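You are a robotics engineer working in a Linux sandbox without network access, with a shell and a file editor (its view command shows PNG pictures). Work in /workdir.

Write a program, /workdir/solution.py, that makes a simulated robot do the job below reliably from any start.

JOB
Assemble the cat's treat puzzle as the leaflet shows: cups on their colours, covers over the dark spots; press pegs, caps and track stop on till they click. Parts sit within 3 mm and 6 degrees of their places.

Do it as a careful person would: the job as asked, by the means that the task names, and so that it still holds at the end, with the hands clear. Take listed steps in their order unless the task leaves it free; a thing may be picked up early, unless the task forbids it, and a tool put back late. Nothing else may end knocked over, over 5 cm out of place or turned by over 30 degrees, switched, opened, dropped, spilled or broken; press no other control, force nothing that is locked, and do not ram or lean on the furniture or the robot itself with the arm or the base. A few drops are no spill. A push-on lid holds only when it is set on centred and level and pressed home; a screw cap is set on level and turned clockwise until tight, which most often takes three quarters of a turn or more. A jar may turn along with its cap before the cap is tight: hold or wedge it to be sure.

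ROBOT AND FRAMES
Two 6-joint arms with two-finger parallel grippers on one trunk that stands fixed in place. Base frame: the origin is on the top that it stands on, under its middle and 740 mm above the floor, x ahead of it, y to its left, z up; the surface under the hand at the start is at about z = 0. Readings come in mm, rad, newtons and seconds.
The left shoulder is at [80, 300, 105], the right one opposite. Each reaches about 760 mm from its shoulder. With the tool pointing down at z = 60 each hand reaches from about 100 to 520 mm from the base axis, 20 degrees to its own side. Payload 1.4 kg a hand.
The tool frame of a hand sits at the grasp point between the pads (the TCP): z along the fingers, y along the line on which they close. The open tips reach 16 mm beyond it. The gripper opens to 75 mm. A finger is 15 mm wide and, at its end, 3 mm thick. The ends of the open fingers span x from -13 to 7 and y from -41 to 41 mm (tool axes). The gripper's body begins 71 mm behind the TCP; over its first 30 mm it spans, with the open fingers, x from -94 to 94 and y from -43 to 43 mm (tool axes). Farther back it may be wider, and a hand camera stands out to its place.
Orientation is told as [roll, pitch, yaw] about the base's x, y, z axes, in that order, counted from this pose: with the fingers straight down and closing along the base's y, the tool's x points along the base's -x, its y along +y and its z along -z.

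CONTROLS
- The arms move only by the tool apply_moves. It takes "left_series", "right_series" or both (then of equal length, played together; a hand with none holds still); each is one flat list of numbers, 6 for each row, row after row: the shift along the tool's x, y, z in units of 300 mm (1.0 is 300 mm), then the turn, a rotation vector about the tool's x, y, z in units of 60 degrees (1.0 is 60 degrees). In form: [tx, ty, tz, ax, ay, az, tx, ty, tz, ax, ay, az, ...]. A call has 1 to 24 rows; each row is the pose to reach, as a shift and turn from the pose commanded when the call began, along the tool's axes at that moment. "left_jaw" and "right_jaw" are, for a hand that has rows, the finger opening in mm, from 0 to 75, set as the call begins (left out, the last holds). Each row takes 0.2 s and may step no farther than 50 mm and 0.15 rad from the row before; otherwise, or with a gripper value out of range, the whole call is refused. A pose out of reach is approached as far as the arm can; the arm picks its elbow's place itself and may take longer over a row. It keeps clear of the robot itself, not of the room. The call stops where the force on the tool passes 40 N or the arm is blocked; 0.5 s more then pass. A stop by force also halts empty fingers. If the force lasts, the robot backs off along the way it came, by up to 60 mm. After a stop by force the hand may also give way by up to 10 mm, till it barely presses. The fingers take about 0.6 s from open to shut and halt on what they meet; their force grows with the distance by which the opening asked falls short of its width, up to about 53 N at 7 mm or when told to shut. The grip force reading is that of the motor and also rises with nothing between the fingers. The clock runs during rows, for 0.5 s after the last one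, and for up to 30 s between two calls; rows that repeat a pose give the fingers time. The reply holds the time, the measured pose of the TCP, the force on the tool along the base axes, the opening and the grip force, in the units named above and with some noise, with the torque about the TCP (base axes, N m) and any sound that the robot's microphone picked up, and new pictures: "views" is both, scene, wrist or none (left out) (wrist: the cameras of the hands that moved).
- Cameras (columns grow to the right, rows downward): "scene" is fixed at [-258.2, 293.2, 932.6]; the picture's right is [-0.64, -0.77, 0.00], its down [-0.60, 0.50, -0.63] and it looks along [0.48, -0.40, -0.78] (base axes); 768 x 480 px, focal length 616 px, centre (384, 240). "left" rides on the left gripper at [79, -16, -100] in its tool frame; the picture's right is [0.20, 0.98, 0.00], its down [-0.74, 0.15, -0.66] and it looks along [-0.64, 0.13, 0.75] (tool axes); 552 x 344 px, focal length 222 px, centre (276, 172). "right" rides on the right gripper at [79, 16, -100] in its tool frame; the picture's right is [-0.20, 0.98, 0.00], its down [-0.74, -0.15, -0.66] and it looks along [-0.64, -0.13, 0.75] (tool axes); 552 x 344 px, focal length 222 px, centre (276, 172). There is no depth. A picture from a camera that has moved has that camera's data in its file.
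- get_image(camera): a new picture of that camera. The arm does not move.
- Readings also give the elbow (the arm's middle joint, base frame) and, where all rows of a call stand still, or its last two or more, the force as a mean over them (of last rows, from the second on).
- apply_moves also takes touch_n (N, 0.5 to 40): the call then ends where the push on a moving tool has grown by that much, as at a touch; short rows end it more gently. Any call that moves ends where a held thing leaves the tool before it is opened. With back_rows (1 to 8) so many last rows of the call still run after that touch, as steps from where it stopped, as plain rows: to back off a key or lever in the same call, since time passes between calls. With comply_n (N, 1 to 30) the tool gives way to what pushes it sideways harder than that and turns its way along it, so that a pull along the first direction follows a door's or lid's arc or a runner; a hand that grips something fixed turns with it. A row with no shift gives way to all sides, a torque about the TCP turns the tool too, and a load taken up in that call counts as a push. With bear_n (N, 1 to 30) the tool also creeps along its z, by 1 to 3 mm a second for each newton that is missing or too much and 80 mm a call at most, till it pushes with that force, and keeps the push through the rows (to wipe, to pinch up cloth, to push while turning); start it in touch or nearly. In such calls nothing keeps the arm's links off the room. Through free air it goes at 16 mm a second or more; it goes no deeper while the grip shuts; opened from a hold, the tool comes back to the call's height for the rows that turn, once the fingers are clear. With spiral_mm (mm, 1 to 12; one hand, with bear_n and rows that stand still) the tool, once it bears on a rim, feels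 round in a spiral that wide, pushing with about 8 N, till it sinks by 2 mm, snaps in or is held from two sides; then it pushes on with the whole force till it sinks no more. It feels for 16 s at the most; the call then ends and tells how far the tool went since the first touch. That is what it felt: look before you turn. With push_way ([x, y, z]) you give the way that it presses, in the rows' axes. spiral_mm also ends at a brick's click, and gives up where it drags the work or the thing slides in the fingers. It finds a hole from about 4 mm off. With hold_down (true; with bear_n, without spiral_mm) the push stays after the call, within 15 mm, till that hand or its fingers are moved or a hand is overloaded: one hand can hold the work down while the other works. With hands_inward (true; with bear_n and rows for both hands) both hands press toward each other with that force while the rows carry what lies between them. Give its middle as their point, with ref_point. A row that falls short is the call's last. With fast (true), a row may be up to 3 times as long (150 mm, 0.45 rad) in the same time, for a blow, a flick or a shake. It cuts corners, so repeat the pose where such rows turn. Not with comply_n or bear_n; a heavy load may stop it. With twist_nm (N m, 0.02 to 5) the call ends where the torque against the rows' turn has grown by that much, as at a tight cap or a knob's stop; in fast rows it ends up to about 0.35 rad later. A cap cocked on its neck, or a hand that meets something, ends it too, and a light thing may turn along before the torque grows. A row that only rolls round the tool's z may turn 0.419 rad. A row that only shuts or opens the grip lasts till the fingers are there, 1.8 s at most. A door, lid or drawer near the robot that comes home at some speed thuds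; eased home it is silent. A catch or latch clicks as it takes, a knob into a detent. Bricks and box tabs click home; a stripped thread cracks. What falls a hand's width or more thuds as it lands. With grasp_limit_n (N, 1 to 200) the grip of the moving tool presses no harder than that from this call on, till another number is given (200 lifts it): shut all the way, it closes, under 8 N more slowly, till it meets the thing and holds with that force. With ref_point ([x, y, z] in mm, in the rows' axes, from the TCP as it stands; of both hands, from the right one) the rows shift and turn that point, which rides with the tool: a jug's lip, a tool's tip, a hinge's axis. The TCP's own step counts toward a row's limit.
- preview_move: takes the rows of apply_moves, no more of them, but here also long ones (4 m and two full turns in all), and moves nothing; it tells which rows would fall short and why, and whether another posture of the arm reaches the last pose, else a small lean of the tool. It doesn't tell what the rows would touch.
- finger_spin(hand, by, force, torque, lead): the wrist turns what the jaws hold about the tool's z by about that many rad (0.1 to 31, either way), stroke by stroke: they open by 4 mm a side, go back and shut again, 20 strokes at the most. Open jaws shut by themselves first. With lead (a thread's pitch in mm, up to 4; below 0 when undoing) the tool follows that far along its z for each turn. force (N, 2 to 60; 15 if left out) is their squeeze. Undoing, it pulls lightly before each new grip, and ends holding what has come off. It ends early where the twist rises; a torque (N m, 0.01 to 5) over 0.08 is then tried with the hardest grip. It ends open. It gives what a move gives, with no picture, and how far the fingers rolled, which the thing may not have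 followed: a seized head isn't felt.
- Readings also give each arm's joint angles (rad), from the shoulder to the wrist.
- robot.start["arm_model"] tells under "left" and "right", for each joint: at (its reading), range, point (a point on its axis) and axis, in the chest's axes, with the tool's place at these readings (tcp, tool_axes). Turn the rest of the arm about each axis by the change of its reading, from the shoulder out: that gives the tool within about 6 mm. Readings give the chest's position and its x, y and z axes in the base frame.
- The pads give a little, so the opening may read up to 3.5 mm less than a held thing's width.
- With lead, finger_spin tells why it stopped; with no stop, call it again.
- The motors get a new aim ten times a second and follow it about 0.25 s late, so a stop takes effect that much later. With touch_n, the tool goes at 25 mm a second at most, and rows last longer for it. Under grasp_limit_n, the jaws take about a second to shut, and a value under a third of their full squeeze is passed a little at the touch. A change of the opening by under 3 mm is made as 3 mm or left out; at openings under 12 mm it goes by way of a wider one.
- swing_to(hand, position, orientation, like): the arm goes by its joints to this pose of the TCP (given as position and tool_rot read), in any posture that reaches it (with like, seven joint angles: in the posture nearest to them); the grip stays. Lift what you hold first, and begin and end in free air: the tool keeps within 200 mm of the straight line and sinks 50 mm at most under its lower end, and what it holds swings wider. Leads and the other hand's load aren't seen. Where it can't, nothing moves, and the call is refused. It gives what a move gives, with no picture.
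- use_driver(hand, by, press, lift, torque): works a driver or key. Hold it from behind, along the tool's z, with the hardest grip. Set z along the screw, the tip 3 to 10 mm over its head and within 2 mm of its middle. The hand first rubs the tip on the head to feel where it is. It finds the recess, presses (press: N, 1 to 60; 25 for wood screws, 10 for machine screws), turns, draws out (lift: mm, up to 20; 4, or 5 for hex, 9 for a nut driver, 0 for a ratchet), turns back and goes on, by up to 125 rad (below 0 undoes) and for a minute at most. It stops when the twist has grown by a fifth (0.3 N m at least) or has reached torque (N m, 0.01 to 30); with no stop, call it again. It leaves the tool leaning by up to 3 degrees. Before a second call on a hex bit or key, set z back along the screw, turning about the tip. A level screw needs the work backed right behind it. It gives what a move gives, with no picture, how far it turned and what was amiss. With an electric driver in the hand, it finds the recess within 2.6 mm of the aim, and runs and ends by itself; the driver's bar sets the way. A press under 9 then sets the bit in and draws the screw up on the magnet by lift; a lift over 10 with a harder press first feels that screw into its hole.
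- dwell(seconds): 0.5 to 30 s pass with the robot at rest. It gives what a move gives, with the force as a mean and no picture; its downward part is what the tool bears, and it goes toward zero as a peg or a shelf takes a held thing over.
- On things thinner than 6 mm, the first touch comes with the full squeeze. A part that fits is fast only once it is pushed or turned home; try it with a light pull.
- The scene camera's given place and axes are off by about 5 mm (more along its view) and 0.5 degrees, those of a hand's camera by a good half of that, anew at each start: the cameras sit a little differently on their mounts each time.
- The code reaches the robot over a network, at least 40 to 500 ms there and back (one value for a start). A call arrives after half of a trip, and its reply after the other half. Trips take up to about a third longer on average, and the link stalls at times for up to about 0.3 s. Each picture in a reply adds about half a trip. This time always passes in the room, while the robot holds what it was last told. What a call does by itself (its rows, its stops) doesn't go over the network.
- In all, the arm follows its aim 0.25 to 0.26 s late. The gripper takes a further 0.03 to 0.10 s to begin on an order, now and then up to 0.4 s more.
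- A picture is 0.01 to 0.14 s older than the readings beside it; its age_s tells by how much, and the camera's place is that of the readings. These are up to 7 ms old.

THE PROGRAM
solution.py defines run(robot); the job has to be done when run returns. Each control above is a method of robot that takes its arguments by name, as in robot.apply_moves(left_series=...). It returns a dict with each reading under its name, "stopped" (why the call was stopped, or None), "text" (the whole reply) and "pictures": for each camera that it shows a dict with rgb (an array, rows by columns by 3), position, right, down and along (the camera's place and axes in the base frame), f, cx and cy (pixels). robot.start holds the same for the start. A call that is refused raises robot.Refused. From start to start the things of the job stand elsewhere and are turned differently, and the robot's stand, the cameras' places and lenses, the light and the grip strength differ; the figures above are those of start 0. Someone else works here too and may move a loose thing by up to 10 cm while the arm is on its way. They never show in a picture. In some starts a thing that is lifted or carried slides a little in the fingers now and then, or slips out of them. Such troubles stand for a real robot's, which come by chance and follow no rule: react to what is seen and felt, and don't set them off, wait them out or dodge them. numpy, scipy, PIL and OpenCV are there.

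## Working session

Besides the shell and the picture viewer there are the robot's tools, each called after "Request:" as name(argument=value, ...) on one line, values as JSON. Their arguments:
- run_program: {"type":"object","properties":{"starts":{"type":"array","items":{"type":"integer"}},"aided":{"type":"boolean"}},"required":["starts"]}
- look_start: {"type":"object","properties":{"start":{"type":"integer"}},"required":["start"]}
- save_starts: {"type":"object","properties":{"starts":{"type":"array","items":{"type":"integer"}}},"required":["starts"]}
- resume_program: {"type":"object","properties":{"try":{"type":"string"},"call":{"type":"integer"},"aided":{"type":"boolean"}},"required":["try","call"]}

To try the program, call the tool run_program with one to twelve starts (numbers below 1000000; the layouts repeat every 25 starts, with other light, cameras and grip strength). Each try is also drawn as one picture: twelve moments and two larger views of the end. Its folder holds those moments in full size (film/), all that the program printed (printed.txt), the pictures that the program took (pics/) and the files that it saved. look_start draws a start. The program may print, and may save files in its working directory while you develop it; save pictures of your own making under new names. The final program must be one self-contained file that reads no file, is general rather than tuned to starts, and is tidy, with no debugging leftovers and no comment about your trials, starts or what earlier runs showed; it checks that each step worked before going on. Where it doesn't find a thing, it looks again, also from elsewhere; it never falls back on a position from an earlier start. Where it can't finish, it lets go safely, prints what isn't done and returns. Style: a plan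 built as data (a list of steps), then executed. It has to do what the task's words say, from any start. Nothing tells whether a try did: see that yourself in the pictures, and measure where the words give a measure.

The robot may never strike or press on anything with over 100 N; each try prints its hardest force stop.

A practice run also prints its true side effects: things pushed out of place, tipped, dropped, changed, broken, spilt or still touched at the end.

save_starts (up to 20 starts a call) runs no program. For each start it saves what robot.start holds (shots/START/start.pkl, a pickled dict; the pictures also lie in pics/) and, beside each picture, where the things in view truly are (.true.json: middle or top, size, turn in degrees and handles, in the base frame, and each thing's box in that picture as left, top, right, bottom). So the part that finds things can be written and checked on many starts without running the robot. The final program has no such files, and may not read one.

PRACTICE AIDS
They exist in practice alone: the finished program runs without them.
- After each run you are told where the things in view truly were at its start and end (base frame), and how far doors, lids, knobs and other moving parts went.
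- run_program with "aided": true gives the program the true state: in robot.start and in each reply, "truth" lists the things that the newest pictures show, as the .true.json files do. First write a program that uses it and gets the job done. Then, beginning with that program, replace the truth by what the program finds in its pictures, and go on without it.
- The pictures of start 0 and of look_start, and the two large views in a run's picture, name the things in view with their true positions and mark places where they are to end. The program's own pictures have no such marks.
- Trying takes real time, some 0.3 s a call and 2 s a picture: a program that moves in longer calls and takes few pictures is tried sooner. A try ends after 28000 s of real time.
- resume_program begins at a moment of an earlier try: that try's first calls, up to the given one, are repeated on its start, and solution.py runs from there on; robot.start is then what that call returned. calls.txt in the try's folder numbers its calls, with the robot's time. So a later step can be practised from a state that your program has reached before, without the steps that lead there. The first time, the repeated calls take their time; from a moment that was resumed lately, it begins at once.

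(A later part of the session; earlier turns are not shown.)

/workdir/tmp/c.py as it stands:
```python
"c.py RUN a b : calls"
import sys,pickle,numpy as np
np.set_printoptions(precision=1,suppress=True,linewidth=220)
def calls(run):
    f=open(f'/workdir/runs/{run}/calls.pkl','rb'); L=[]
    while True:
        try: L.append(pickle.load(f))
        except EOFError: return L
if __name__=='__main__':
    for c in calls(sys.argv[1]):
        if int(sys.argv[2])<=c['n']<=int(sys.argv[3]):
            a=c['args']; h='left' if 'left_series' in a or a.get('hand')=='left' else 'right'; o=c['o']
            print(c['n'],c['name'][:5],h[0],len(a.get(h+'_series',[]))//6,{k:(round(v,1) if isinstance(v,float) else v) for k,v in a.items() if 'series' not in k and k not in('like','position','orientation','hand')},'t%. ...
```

View /workdir/tmp/a.png

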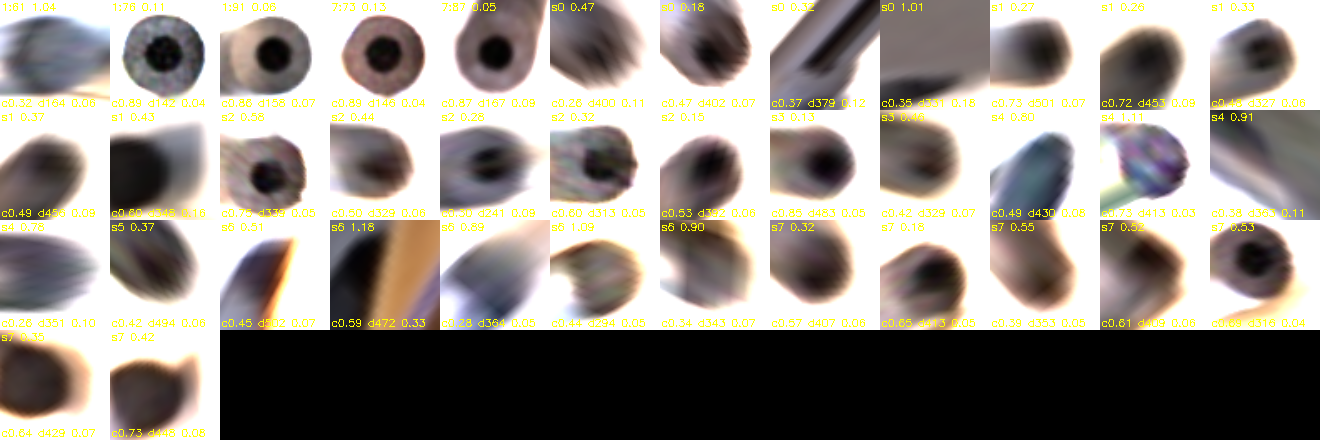

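```bash
cd /workdir/tmp; python - <<'E'
from c import *
for run in ('019_start1','019_start7'):
    last=None
    for c in calls(run):
        T=[t for t in c['o'].get('truth') or [] if 'stop' in t['name']]
        if T and 25>abs(T[0]['foot_top_z'][0]-20) and T[0]['foot_top_z'][0]<29 and T[0]['foot_top_z'][0]>5:
            x=(T[0]['centre'],T[0]['tilt'],T[0]['foot_top_z'][0])
            if x!=last: print(c['n'],*x,end=' | ')
            last=x
    print()
    for c in calls(run):
        T=[t for t in c['o'].get('truth') or [] if 'cap' in t['name'] and t['centre'][2]>30 and t['centre'][2]<56]
        if T:
            x=(T[0]['centre'],T[0]['tilt'],T[0]['foot_top_z'][0])
            if x!=last and run[-1]=='7': print(c['n'],*x,end=' | ')
            last=x
E
awk '$1>=210 && $1<=226' ../runs/019_start7/dbg.txt | grep -v " board " | cut -c1-150
```

```text
70 [224.0, -354.0, 35.0] 90 25.0 | 86 [260.0, -420.0, 47.0] 179 26.0 | 114 [260.0, -11.0, 47.0] 178 25.0 | 115 [260.0, -11.0, 45.0] 178 24.0 | 121 [260.0, -11.0, 45.0] 179 24.0 | 135 [261.0, -9.0, 50.0] 175 28.0 | 143 [259.0, -10.0, 50.0] 175 28.0 | 149 [261.0, -5.0, 51.0] 174 28.0 | 198 [260.0, -10.0, 47.0] 178 25.0 | 199 [260.0, -10.0, 45.0] 178 24.0 | 206 [261.0, -11.0, 45.0] 178 24.0 | 220 [262.0, -11.0, 45.0] 179 24.0 | 221 [262.0, -12.0, 45.0] 179 24.0 | 227 [261.0, -10.0, 45.0] 179 24.0 | 244 [261.0, -8.0, 50.0] 174 28.0 | 253 [262.0, -7.0, 50.0] 174 28.0 | 257 [260.0, -6.0, 50.0] 173 28.0 | 261 [261.0, -7.0, 50.0] 173 28.0 | 267 [259.0, -5.0, 50.0] 170 27.0 | 272 [263.0, -1.0, 51.0] 169 28.0 | 278 [260.0, 1.0, 51.0] 169 28.0 | 283 [262.0, -8.0, 49.0] 159 25.0 | 286 [262.0, -9.0, 49.0] 159 25.0 | 287 [262.0, -10.0, 48.0] 155 24.0 | 288 [262.0, -14.0, 46.0] 142 21.0 | 290 [262.0, -16.0, 45.0] 138 21.0 | 291 [262.0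, -23.0, 42.0] 115 21.0 | 292 [260.0, -16.0, 45.0] 113 25.0 | 305 [257.0, -35.0, 40.0] 91 28.0 | 
68 [230.0, -431.0, 39.0] 90 28.0 | 101 [300.0, -42.0, 45.0] 178 24.0 | 119 [301.0, -42.0, 45.0] 179 24.0 | 126 [300.0, -42.0, 45.0] 179 24.0 | 134 [301.0, -40.0, 49.0] 180 28.0 | 135 [301.0, -41.0, 47.0] 179 26.0 | 136 [301.0, -42.0, 45.0] 179 24.0 | 137 [300.0, -42.0, 45.0] 179 24.0 | 138 [301.0, -41.0, 45.0] 179 24.0 | 139 [300.0, -41.0, 45.0] 179 24.0 | 140 [301.0, -41.0, 45.0] 179 24.0 | 142 [300.0, -42.0, 45.0] 179 24.0 | 143 [300.0, -41.0, 45.0] 179 24.0 | 148 [300.0, -42.0, 47.0] 179 26.0 | 149 [300.0, -42.0, 45.0] 179 24.0 | 156 [299.0, -42.0, 45.0] 179 24.0 | 172 [301.0, -42.0, 48.0] 179 27.0 | 173 [302.0, -42.0, 45.0] 179 24.0 | 174 [301.0, -42.0, 45.0] 179 24.0 | 176 [302.0, -42.0, 45.0] 179 24.0 | 180 [301.0, -42.0, 45.0] 179 24.0 | 182 [281.0, -45.0, 40.0] 91 26.0 | 
216 [206.0, 169.0, 47.0] 0 38.0 | 220 [244.0, -205.0, 50.0] 3 40.0 | 221 [244.0, -205.0, 49.0] 3 39.0 | 222 [244.0, -205.0, 48.0] 3 39.0 | 223 [244.0, -205.0, 48.0] 1 38.0 | 225 [244.0, -205.0, 48.0] 0 39.0 | 210 part ['45/54'] [ 0.5  0.7 -0. ] axis -3 ('true', array([1.3, 2.7, 0. ]), -105.0, 0)
212 table at -0.3
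215 grasp [ 0.5 -0.4  0.4] opening 20.8
216 held 19/32 [ 0.5 -0.   0.1] [-0.  -0.1  0. ] | 19/35 [0.7 0.  1.5] [ 0.  -0.2 -0. ] 
217 held 13/32 [0. 0. 0.] [ 0. -0. -0.] | 21/34 [0.2 0.  1.6] [0.  1.4 0. ] 
218 held 23/32 [0.2 0.  0.1] [-0.  0.  0.] | 23/33 [0.3 0.  0.4] [ 0.   0.5 -0. ] 
219 aimed [0. 0.] [ 0.1 -0.8 10.2]
220 dipped [0.1 0.5 0.6] 
221 press 12 [-0.   0.5 -0.8] [1.3, 1.9, 8.3] 0 
222 press 18 [-0.1  0.8 -1.7] [-1.6, 0.2, 15.0] 0 
223    !!  right joints allow a turn about the tool's z of: [3.491, -0.698] / heard: snap
223 press 24 [-0.1  0.8 -2.5] [0.8, 0.6, 18.6] 1 
226 DONE 46/54 [ 0.1 -0.  -0. ] ('true', array([-0.2,  0.9,  0. ]), 0, -180.0) clock 504 cpu 66
226 ===== peg
226 take right cost 32.6 lean 0 [ 358.3 -296.5    9. ] 1
```

```bash
cd /workdir/tmp; awk '$1>=405 && $1<=433' ../runs/019_start1/dbg.txt | sed 's/np.float64//g; s/array//g' | uniq -f1 | cut -c1-170; python c.py 019_start1 402 404;  python - <<'E'
from c import *
seen={}
for c in calls('019_start1'):
    if 394<=c['n']<=435:
        for t in c['o'].get('truth') or []:
            if 'peg' in t['name']: seen.setdefault((tuple(t['centre']),t['tilt']),[]).append(c['n'])
for k,v in seen.items(): print(k,v[0],v[-1],len(v))
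E
grep stock ../runs/019_start1/dbg.txt
```

```text
405 ===== peg
405 search orange []
409 search orange [(([259., 153.,  48.]), (0.0))]
411 search orange [(([257., 150.,  49.]), (0.3)), (([261.,  91.,  39.]), (0.26)), (([309.,  14.,  48.]), (0.13))]
420 search orange [(([257., 150.,  49.]), (0.3)), (([261.,  91.,  39.]), (0.26)), (([ 242., -712.,    9.]), (0.16))]
431 search orange [(([261.,  89.,  39.]), (0.52)), (([257., 150.,  49.]), (0.3)), (([ 242., -712.,    9.]), (0.16))]
431 TROUBLE the part is out of reach
433 ===== peg
433 take left cost 26.1 lean -45 [482.7 -12.9   8.8] 1
402 apply l 5 {'views': 'wrist'} t715.7 [153.8 -55.   65.8] [ -8. -43.  17.] F [-0.4  0.3 -2. ] 14.8 59.2 
403 apply l 24 {} t721.3 [365.1 320.  117.7] [-8. 45. 98.] F [ 0.9 -0.3  1. ] 0.0 45.0 stopped in row 23 (left hand): the held thing left the tool; the commanded pose is now the
404 apply l 2 {'left_jaw': 25.0} t722.5 [365.1 319.7 117.7] [-8. 45. 98.] F [-0.4  0.3 -0.1] 25.0 0.0 
((188.0, -27.0, 8.0), 94) 394 400 7
((206.0, -276.0, 8.0), 94) 394 435 42
((466.0, -343.0, 8.0), 94) 394 435 42
((188.0, -28.0, 8.0), 95) 401 401 1
((188.0, -30.0, 48.0), 95) 402 402 1
((390.0, 477.0, 21.0), 48) 403 403 1
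((387.0, 503.0, 8.0), 94) 404 427 16
((287.0, -261.0, 8.0), 94) 419 435 16
35 stock red(304,478)3.0 yel(495,469)1.4 gre(245,363)3.6 blu(72,104)0.8 tea(160,112)3.5 tea(345,-320)2.0 tea(439,-450)2.0 pur(213,251)8.8 pur(556,209)3.5 ora(483,-13)7.4 ora(188,-29)6.1 ora(207,-278)3.0 ora(287,-263)3.0 ora(378,-413)3.0 ora(149,-400)2.0 ora(466,-345)1.0 bla(449,-235)1.8 whi(399,434)3.7 whi(607,296)3.0 23 views clock 129 cpu 36
```

```bash
cd /workdir; ls; ls src tmp; wc -l src/*.py; cat solution.py
```

```text
exp
pics
runs
shots
solution.py
src
start0
tmp
src:
__pycache__
arm.py
debug.py
find.py
fitting.py
handle.py
job.py
kin.py
models.py
plan.py
room.py
see.py
spot.py
survey.py
world.py

tmp:
__pycache__
a.png
b.png
ba.py
c.py
c0.png
cal.pkl
cal.py
cal10.py
cal11.py
cal2.py
cal3.pkl
cal3.py
cal4.py
cal5.pkl
cal5.py
cal6.py
cal7.py
cal8.py
cal9.py
col.py
fake.py
fba.py
geo.py
hole.py
k.py
lag.py
lag2.py
lay.py
leaf.npy
leaf.py
lg.py
m.py
m0.png
m12.png
m16.png
m20.png
m24.png
m4.png
m8.png
mont.py
o0.txt
o4.txt
paw.py
pba.py
pba2.py
plot.py
selfc.py
selfc2.py
show.py
shp.py
shp2.py
sight0.pkl
sight4.pkl
stiff.py
sub.py
t1.py
t2.py
t3.py
t4.py
t5.py
t6.py
t7.py
t8.py
t9.py
tri.py
v.py
vw.py
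x0.pkl
x1.pkl
x2.pkl
x3.pkl
x4.pkl
x5.pkl
x6.pkl
x7.pkl
   322 src/arm.py
    64 src/debug.py
    66 src/find.py
   144 src/fitting.py
   155 src/handle.py
   134 src/job.py
   116 src/kin.py
    61 src/models.py
   122 src/plan.py
   118 src/room.py
   231 src/see.py
   134 src/spot.py
   142 src/survey.py
   127 src/world.py
  1936 total
import sys; sys.path.insert(0,'/workdir/src')
import debug; debug._S.only=[0,3,4,6,8,9,15]
from job import run
```

```bash
cd /workdir/src; cat kin.py see.py models.py
```

```text
import numpy as np
from scipy.spatial.transform import Rotation
from debug import *  #D

# ---------------------------------------------------------------- poses and arm kinematics
DOWN = np.diag([-1.0, 1.0, -1.0])
ARM_BASE = {"left": np.array([60.0, 300.0]), "right": np.array([60.0, -300.0])}
UPPER, FORE, FORE_BEND, WRIST = 264.0, 252.24, 0.2402, 74.0
TCP_FROM_WRIST = np.array([44.0, 0.0, 166.3])
JOINT_LOW = np.array([-2.58, -1.535, 0.035, -1.535, -1.535, -2.059])
JOINT_HIGH = np.array([2.58, 2.059, 3.054, 1.535, 1.535, 2.059])
deg = np.radians


def rot(axis, angle):
    """Rotation matrices about a coordinate axis (0, 1 or 2), for one angle or an array of them."""
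    angle = np.asarray(angle, float)
    i, j = (axis + 1) % 3, (axis + 2) % 3
    m = np.zeros(angle.shape + (3, 3))
    m[..., axis, axis] = 1
    m[..., i, i] = m[..., j, j] = np.cos(angle)
    m[..., j, i] = np.sin(angle)
    m[..., i, j] = -m[..., j, i]
    return m


def pose(position=(0, 0, 0), rotation=np.eye(3)):
    position, rotation = np.asarray(position, float), np.asarray(rotation, float)
    t = np.zeros(np.broadcast_shapes(position.shape[:-1], rotation.shape[:-2]) + (4, 4))
    t[..., :3, :3], t[..., :3, 3], t[..., 3, 3] = rotation, position, 1
    return t


def inv(t):
    return np.linalg.inv(t)


def carry(t, points):
    """Points given in the frame t, in the frame that t is given in."""
    return np.asarray(points, float) @ np.swapaxes(t[..., :3, :3], -1, -2) + (t[..., None, :3, 3] if t.ndim > 2 else t[:3, 3])


def twist(v):
    """The pose for a shift v[:3] and a rotation vector v[3:]."""
    return pose(v[..., :3], Rotation.from_rotvec(v[..., 3:]).as_matrix())


def untwist(t):
    return np.r_[t[:3, 3], Rotation.from_matrix(t[:3, :3]).as_rotvec()]


def shifted(t, shift):
    t = t.copy()
    t[..., :3, 3] += shift
    return t


def unit(v):
    return v / np.maximum(np.linalg.norm(v, axis=-1, keepdims=True), 1e-12)


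def wrap(angle):
    return (angle + np.pi) % (2 * np.pi) - np.pi


def tool_axes(yaw, lean=0.0):
    """Fingers down, turned by yaw; a positive lean raises the camera's side."""
    return rot(2, yaw) @ rot(1, lean) @ DOWN


def arm_frames(hand, q):
    """Shoulder, elbow and wrist pitch points, and the tool pose, for joint angles q (..., 6)."""
    q = np.asarray(q, float)
    pitch = q[..., 1] + q[..., 2] + q[..., 3]
    out = np.stack([np.cos(q[..., 0]), np.sin(q[..., 0]), 0 * pitch], -1)
    up = np.array([0.0, 0.0, 1.0])

    def link(length, angle):
        return length * (np.sin(angle)[..., None] * out + np.cos(angle)[..., None] * up)

    shoulder = np.r_[ARM_BASE[hand], 105.0] + 20 * out
    elbow = shoulder + link(UPPER, q[..., 1])
    knuckle = elbow + link(FORE, q[..., 1] + q[..., 2] - FORE_BEND)
    axes = rot(2, q[..., 0]) @ rot(1, pitch - np.pi) @ rot(0, q[..., 4]) @ DOWN @ rot(2, q[..., 5])
    return shoulder, elbow, knuckle, pose(knuckle + link(WRIST, pitch) + axes @ TCP_FROM_WRIST, axes)


def forward(hand, q):
    return arm_frames(hand, q)[3]


def joints_for(hand, t):
    """Joint angles for tool poses t (..., 4, 4); NaN where the arm is too short."""
    axes = t[..., :3, :3]
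    centre = t[..., :3, 3] - axes @ TCP_FROM_WRIST
    d = centre[..., :2] - ARM_BASE[hand]
    turn = np.arctan2(d[..., 1], d[..., 0])
    local = rot(2, -turn) @ axes
    pitch = np.arctan2(local[..., 0, 2], local[..., 2, 2]) % (2 * np.pi)
    side = np.arcsin(np.clip(local[..., 1, 2], -1, 1))
    rest = DOWN @ rot(0, -side) @ rot(1, np.pi - pitch) @ local
    roll = np.arctan2(rest[..., 1, 0], rest[..., 0, 0])
    r = np.hypot(d[..., 0], d[..., 1]) - 20 - WRIST * np.sin(pitch)
    z = centre[..., 2] - 105 - WRIST * np.cos(pitch)
    c = (r * r + z * z - UPPER ** 2 - FORE ** 2) / (2 * UPPER * FORE)
    bend = np.arccos(np.where(np.abs(c) < 1, c, np.nan))
    lean = np.arctan2(r, z) - np.arctan2(FORE * np.sin(bend), UPPER + FORE * np.cos(bend))
    elbow = bend + FORE_BEND
    return np.stack([turn, lean, elbow, pitch - lean - elbow, side, roll], -1)


def joint_margin(q):
    """How far (rad) the nearest joint is from its end; negative when out of reach."""
    room = np.minimum(q - JOINT_LOW, JOINT_HIGH - q)
    room[..., 2] = np.minimum(room[..., 2], q[..., 2] - FORE_BEND - 0.3)
    return np.nan_to_num(room.min(-1), nan=-1.0)
import cv2
from kin import *

# ---------------------------------------------------------------- pictures and outline fitting
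HUES = {  # hue, half width of the hue band, least saturation
    "red": (0, 10, 0.42), "orange": (21, 8, 0.56), "yellow": (46, 12, 0.55), "green": (128, 26, 0.33),
    "teal": (177, 18, 0.36), "blue": (222, 14, 0.46), "purple": (267, 22, 0.33), "wood": (33, 12, 0.24)}


def ramp(x, low, high):
    return np.clip((x - low) / (high - low), 0, 1)


def hsv_of(rgb):
    return cv2.cvtColor(np.ascontiguousarray(rgb, np.float32).reshape(-1, 1, 3), cv2.COLOR_RGB2HSV).reshape(rgb.shape)


def likeness(hsv, colour):
    """From 0 to 1: how much these pixels look like the named colour."""
    hue, sat, val = np.moveaxis(hsv, -1, 0)
    if colour == "white":
        return ramp(sat, 0.34, 0.2) * ramp(val, 0.2, 0.35)
    if colour == "black":
        return ramp(val, 0.36, 0.22) * ramp(sat * val, 0.11, 0.06)
    if colour == "brown":
        return ramp(val, 0.72, 0.55) * ramp(np.abs((hue - 22 + 180) % 360 - 180), 35, 20) * ramp(sat, 0.1, 0.2)
    centre, width, least = HUES[colour]
    off = np.abs((hue - centre + 180) % 360 - 180)
    return ramp(off, width + 4, width - 1) * ramp(sat, least - 0.07, least + 0.05) * ramp(val, 0.03, 0.07)


class Picture:
    """One picture with its lens data; `place` is the camera's pose in the base frame as it is read."""

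    def __init__(self, shot):
        self.rgb = shot["rgb"].astype(np.float32) / 255
        self.soft = cv2.GaussianBlur(self.rgb, (0, 0), 0.6)
        self.hsv = hsv_of(self.soft)
        self.f, self.centre = shot["f"], np.array([shot["cx"], shot["cy"]]) - 0.5
        axes = Rotation.from_matrix(np.c_[shot["right"], shot["down"], shot["along"]]).as_matrix()
        self.place = pose(shot["position"], axes)
        self.height, self.width = self.rgb.shape[:2]
        self.hidden = np.zeros((self.height, self.width), np.uint8)

    def project(self, points):
        return points[..., :2] / np.maximum(points[..., 2:], 8.0) * self.f + self.centre

    def rays(self, pixels):
        pixels = np.asarray(pixels, float)
        return np.concatenate([(pixels - self.centre) / self.f, np.ones(pixels.shape[:-1] + (1,))], -1)

    def inside(self, pixels, margin=0):
        return ((pixels >= margin) & (pixels <= np.array([self.width, self.height]) - 1 - margin)).all(-1)

    def at(self, image, pixels):
        p = np.round(pixels).astype(int)
        return image[np.clip(p[..., 1], 0, self.height - 1), np.clip(p[..., 0], 0, self.width - 1)]

    def sample(self, pixels):
        p = pixels.astype(np.float32)
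        return cv2.remap(self.soft, p[..., 0], p[..., 1], cv2.INTER_LINEAR, borderMode=cv2.BORDER_REPLICATE)

    def hull(self, points):
        """Indices and pixels of the outline of a convex body given in the camera's frame."""
        pixels = self.project(points)
        order = cv2.convexHull(pixels.astype(np.float32), returnPoints=False)[:, 0]
        return order, pixels[order]

    def cover(self, bodies):
        """How many of these convex bodies (camera frame) cover each pixel."""
        count = np.zeros((self.height, self.width), np.uint8)
        for points in bodies:
            if points[:, 2].max() > 8:
                corners = self.hull(points)[1]
                low = np.maximum(corners.min(0), 0).astype(int)
                high = np.minimum(corners.max(0) + 2, (self.width, self.height)).astype(int)
                if (high > low).all():
                    patch = np.zeros((high - low)[::-1], np.uint8)
                    cv2.fillConvexPoly(patch, np.round((corners - low) * 8).astype(np.int32), 1, shift=3)
                    count[low[1]:high[1], low[0]:high[0]] += patch
        return count


class Shape:
    """A convex body or a flat mark, with its colour and the colour that surrounds it where these are known."""

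    def __init__(self, points, colour, around=None, solid=True, weight=1.0):
        self.points, self.colour, self.around = np.asarray(points, float), colour, around
        self.solid, self.weight = solid, weight


def lathe(profile, centre=(0, 0), sides=28):
    """Corners of a round body from (radius, z) pairs."""
    a = np.arange(sides) * 2 * np.pi / sides
    grow = 2 / (1 + np.cos(np.pi / sides))
    return np.array([(centre[0] + grow * r * np.cos(t), centre[1] + grow * r * np.sin(t), z) for r, z in profile for t in a])


def block(xs, ys, zs):
    return np.array([(x, y, z) for x in xs for y in ys for z in zs], float)


def outline(picture, shapes, t, hidden, spacing=2.5):
    """Visible outline samples of the shapes at the pose t: points in their frame, image normals, shape numbers."""
    bodies = [carry(t, s.points) for s in shapes]
    count = picture.cover([b for b, s in zip(bodies, shapes) if s.solid])
    points, normals, owners = [np.zeros((0, 3))], [np.zeros((0, 2))], [np.zeros(0, int)]
    for n, (shape, body) in enumerate(zip(shapes, bodies)):
        if shape.weight == 0 or body[:, 2].min() < 10:
            continue
        order, corners = picture.hull(body)
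        if len(order) < 3 or (corners.max(0) < 0).any() or (corners.min(0) > (picture.width, picture.height)).any():
            continue
        step = np.roll(corners, -1, 0) - corners
        length = np.maximum(np.linalg.norm(step, axis=1), 1e-6)
        ends = np.cumsum(length)
        along = np.linspace(0, ends[-1], int(np.clip(ends[-1] / spacing, 8, 260)), endpoint=False)
        k = np.searchsorted(ends, along, side="right")
        a, b = order[k], order[(k + 1) % len(order)]
        part = 1 - (ends[k] - along) / length[k]
        part = part * body[a, 2] / np.maximum(part * body[a, 2] + (1 - part) * body[b, 2], 1e-6)
        p = shape.points[a] + part[:, None] * (shape.points[b] - shape.points[a])
        normal = np.c_[step[k, 1], -step[k, 0]] / length[k, None]
        pixels = picture.project(carry(t, p))
        keep = picture.inside(pixels, 3) & (picture.at(hidden, pixels) == 0)
        keep &= picture.at(count, pixels + 2.2 * normal) == 0
        if not shape.solid:
            keep &= picture.at(count, pixels - 2.0 * normal) == 0
        points.append(p[keep])
        normals.append(normal[keep])
        owners.append(np.full(keep.sum(), n))
    return np.concatenate(points), np.concatenate(normals), np.concatenate(owners)


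def edge_scores(picture, shapes, pixels, normals, owners, reach):
    """For steps of half a pixel along each normal: how well an edge of the expected colours fits there."""
    steps = np.arange(-2 * reach - 4, 2 * reach + 5) / 2
    rgb = picture.sample(pixels[:, None] + steps[:, None] * normals[:, None])
    hsv = hsv_of(rgb)
    slope = np.linalg.norm(rgb[:, 5:-3] - rgb[:, 3:-5], axis=-1) / (0.25 + (hsv[:, :-8, 2] + hsv[:, 8:, 2]) / 2)
    fits = np.zeros(slope.shape, np.float32)
    kinds = [(s.colour, s.around) for s in shapes]
    for colour, around in set(kinds):
        rows = np.array([k == (colour, around) for k in kinds])[owners]
        inner, outer = hsv[rows, :-8], hsv[rows, 8:]
        like = likeness(hsv[rows], colour) if colour else None
        if colour is None:
            fit = 0.4
        elif colour in ("brown", "black"):
            fit = like[:, :-8] * ramp(inner[..., 2] / (outer[..., 2] + 1e-3), 0.85, 0.68)
        elif colour == "white" and around is None:
            lighter = np.maximum(ramp(inner[..., 2] - outer[..., 2], 0.0, 0.06), ramp(outer[..., 1] - inner[..., 1], 0.1, 0.2))
            fit = like[:, :-8] * np.maximum(lighter, 0.3)
        else:
            fit = np.maximum(like[:, :-8] * (1 - 0.9 * like[:, 8:]), 0.3 * (reach <= 2 and around is None))
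        fits[rows] = fit * (likeness(outer, around) if around else 1)
    return steps[4:-4], slope, fits


def find_edges(picture, shapes, pixels, normals, owners, reach):
    """The offset along each normal to its best edge, and how good that edge is."""
    steps, slope, fits = edge_scores(picture, shapes, pixels, normals, owners, reach)
    peak = np.zeros(slope.shape, bool)
    peak[:, 1:-1] = (slope[:, 1:-1] >= slope[:, :-2]) & (slope[:, 1:-1] > slope[:, 2:])
    quality = np.sqrt(ramp(slope, 0.015, 0.25)) * fits * peak
    best = np.clip((quality * (1 - 0.45 * (steps / reach) ** 2)).argmax(1), 1, len(steps) - 2)
    rows = np.arange(len(best))
    before, here, after = slope[rows, best - 1], slope[rows, best], slope[rows, best + 1]
    fine = np.clip(0.5 * (before - after) / np.minimum(before - 2 * here + after, -1e-6), -0.5, 0.5)
    return steps[best] + fine / 2, quality[rows, best]


class Fit:
    """A fitted pose in the camera's frame, its covariance (own frame), and how much of the outline bears it out."""

    def __init__(self, t, cov, agree, seen):
        self.t, self.cov, self.agree, self.seen = t, cov, agree, seen
        self.share = agree / max(seen, 1)


def fit_outline(picture, shapes, guess, spread, reaches=(6, 4, 2.5, 2), start=None, hidden=None, noise=1.2):
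    """Move the shapes onto their edges; `spread` is the guess's covariance. Blur may widen all outlines alike."""
    hidden = picture.hidden if hidden is None else hidden
    prior = np.diag([0.4 ** -2] * 7)
    prior[:6, :6] = np.linalg.inv(spread)
    t, wider = (guess if start is None else start), 0.0
    weights = np.array([s.weight for s in shapes])
    for reach in reaches:
        points, normals, owners = outline(picture, shapes, t, hidden)
        seen = len(points)
        if seen < 6:
            return Fit(t, spread, 0, seen)
        pixels = picture.project(carry(t, points))
        offsets, quality = find_edges(picture, shapes, pixels, normals, owners, reach)
        edges = pixels + offsets[:, None] * normals
        for width in (reach, reach / 2, max(reach / 4, 0.5)):
            seen_at = carry(t, points)
            miss = ((edges - picture.project(seen_at)) * normals).sum(1) - wider
            pull = np.c_[normals, -(normals * seen_at[:, :2]).sum(1) / seen_at[:, 2]] * (picture.f / seen_at[:, 2:]) @ t[:3, :3]
            jacobian = np.c_[pull, np.cross(points, pull), np.ones(seen)]
            w = weights[owners] * ramp(quality, 0.05, 0.6) / (1 + (miss / width) ** 2) ** 2 / noise ** 2
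            info = prior + jacobian.T @ (w[:, None] * jacobian)
            step = np.linalg.solve(info, jacobian.T @ (w * miss) - prior @ np.r_[untwist(inv(guess) @ t), wider])
            t, wider = t @ twist(step[:6]), wider + step[6]
        agree = int(((np.abs(miss) < 1.1) & (quality > 0.15)).sum())
    fit_outline.wider = wider  #D
    return Fit(t, np.linalg.inv(info)[:6, :6], agree, seen)


def slide_onto_edges(picture, shapes, t, reach, hidden=None, turns=(0.0,)):
    """Shift and turn the shapes across the picture, by up to `reach` pixels, to where their outline fits best."""
    points, normals, owners = outline(picture, shapes, t, picture.hidden if hidden is None else hidden, 3.5)
    if len(points) < 6:
        return t
    seen_at = carry(t, points)
    pixels = picture.project(seen_at)
    _, slope, fits = edge_scores(picture, shapes, pixels, normals, owners, reach)
    quality = cv2.GaussianBlur((np.sqrt(ramp(slope, 0.015, 0.25)) * fits).astype(np.float32), (11, 1), 1 + reach / 10)
    line = np.linspace(-reach, reach, 2 * min(int(reach), 14) + 1)
    shifts = np.stack(np.meshgrid(line, line), -1).reshape(-1, 2)
    shifts = shifts[np.hypot(*shifts.T) <= reach]
    middle = seen_at.mean(0)
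    options = []
    for turn in turns:
        turned = pose(middle) @ twist(np.r_[0, 0, 0, turn * unit(middle)]) @ pose(-middle)
        flow = picture.project(carry(turned, seen_at)) - pixels
        index = np.clip(np.round(2 * (shifts @ normals.T + (flow * normals).sum(1) + reach)).astype(int), 0, 4 * reach)
        total = quality[np.arange(len(points)), index].sum(1)
        options.append((total.max(), shifts[total.argmax()], turned))
    _, shift, turned = max(options, key=lambda o: o[0])
    return shifted(turned @ t, np.r_[shift * middle[2] / picture.f, 0])
from see import *

# ---------------------------------------------------------------- the puzzle and the gripper, in mm
BOARD_TOP = 30.0
WELLS = {"red": (-146, 64), "yellow": (-86, 64), "green": (-26, 64), "blue": (34, 64)}
POSTS = [(-150, 0), (-50, 0)]
TRACK = -64.0
TRACK_MOUTH = 18.1  # where a slider's middle is when it meets the rails
STOP_HOLE = (10.5, TRACK)
PINS = [(122, 32)] + [(122 + 42 * np.cos(a), 32 + 42 * np.sin(a)) for a in deg(30 + 60 * np.arange(6))]


def oval(centre, half):
    return lathe([(1, 0)], sides=20) * (*half, 1) + (*centre, 0)


def board_shapes():
    """The bare board. Its frame has z = 0 on the top face and x along the track toward the open end."""
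    marks = [(lathe([(27.9, 0)], place, 48), colour) for colour, place in WELLS.items()]
    marks += [(lathe([(11.8, 0)], (u + 44, v)), "brown") for u, v in POSTS]
    marks += [(lathe([(10.9, 0)], (u, TRACK)), "brown") for u in (-143, -83, -23)]
    marks += [(lathe([(11.1, 0)], STOP_HOLE), "brown"), (oval((145.2, -74.7), (9.2, 8.4)), "brown")]
    marks += [(oval(toe, (3.8, 5.0)), "brown") for toe in [(150.3, -56.9), (139.9, -56.9), (158.3, -65), (132, -65)]]
    white = [lathe(profile, post, 16) for post in POSTS for profile in ([(6.4, 0), (6.4, 7.7)], [(3.9, 7.7), (3.9, 15.5), (2.9, 16.5)])]
    white += [lathe([(3.9, 0), (3.9, 6.8), (2.9, 7.8)], pin, 16) for pin in PINS]
    white += [block((-166.2, -3.9), (TRACK + side * inner, TRACK + side * 28.2), heights)
              for side in (-1, 1) for inner, heights in ((13, (7.3, 10.3)), (22, (0, 7.3)))]
    white += [block((-178, -166.2), (TRACK - 28.2, TRACK + 28.2), (0, 9.4))]
    return ([Shape(points, colour, "wood", solid=False) for points, colour in marks] + [Shape(points, "white", "wood") for points in white]
            + [Shape(block((-180, 180), (-100, 100), (-BOARD_TOP, 0)), "wood", solid=False, weight=0.4)])


def part_shapes(kind, colour):
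    """The convex pieces of a part; its origin is the middle of its underside (of a cover: under its hole)."""
    if kind == "cap":
        return [Shape(lathe([(11, 13.5), (8.4, 18)]), colour), Shape(lathe([(11, 0), (11, 13.5)]), None, solid=False, weight=0.5)]
    if kind == "slider":
        flange = np.r_[block((-22, 22), (-17, 17), (0, 5.5)), block((-19, 19), (-20, 20), (0, 5.5))]
        bodies = [flange, block((-22, 22), (-11.5, 11.5), (5.5, 12)), lathe([(9, 12), (9, 31), (8, 32)])]
    elif kind == "cover":
        bodies = [lathe([(15, 0), (15, 8)]), block((0, 44), (-9, 9), (0, 7.4)), lathe([(17, 0), (17, 7.2)], (44, 0)),
                  lathe([(6.8, 7.2), (6.8, 25), (5.8, 26)], (44, 0))]
    else:
        bodies = [lathe({"cup": [(22, 0), (22, 44)], "stop": [(10, 0), (10, 42)], "peg": [(9, 0), (8.8, 9), (8.1, 30), (6.5, 37)]}[kind])]
    return [Shape(points, colour) for points in bodies]


FINGER = np.array([  # z, x on the camera's side, x on the far side, outer y, inner y on the camera's side, inner y on the far side
    (17.9, 3.6, -2.8, 2.3, 0, 0), (14.9, 5.2, -5.6, 2.8, 0, 0), (3.9, 5.6, -14.7, 4.8, 0, -0.2), (-8.1, 4.7, -25.8, 7.2, -0.8, 0.4),
    (-28.1, 4.9, -46.2, 14.8, 1.1, 2.2), (-53.1, 4.3, -79.9, 26.4, 4, 1.9), (-61.1, 3.9, -92, 26, 5, 2.3)])


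def gripper_shapes(opening):
    """Both fingers and the gripper's body, in the tool's frame."""
    shapes = [Shape(block((8, -94), (-55, 55), (-62, -110)), "black", weight=0)]
    for side in (-1, 1):
        rings = np.array([[(near, outer, z), (near, near_in, z), (far, 0.8 * outer, z), (far, far_in, z)]
                          for z, near, far, outer, near_in, far_in in FINGER])
        rings = (rings + (0, opening / 2, 0)) * (1, side, 1)
        shapes += [Shape(rings[a:b].reshape(-1, 3), "black") for a, b in ((0, 3), (2, 4), (3, 5), (4, 7))]
    return shapes
```

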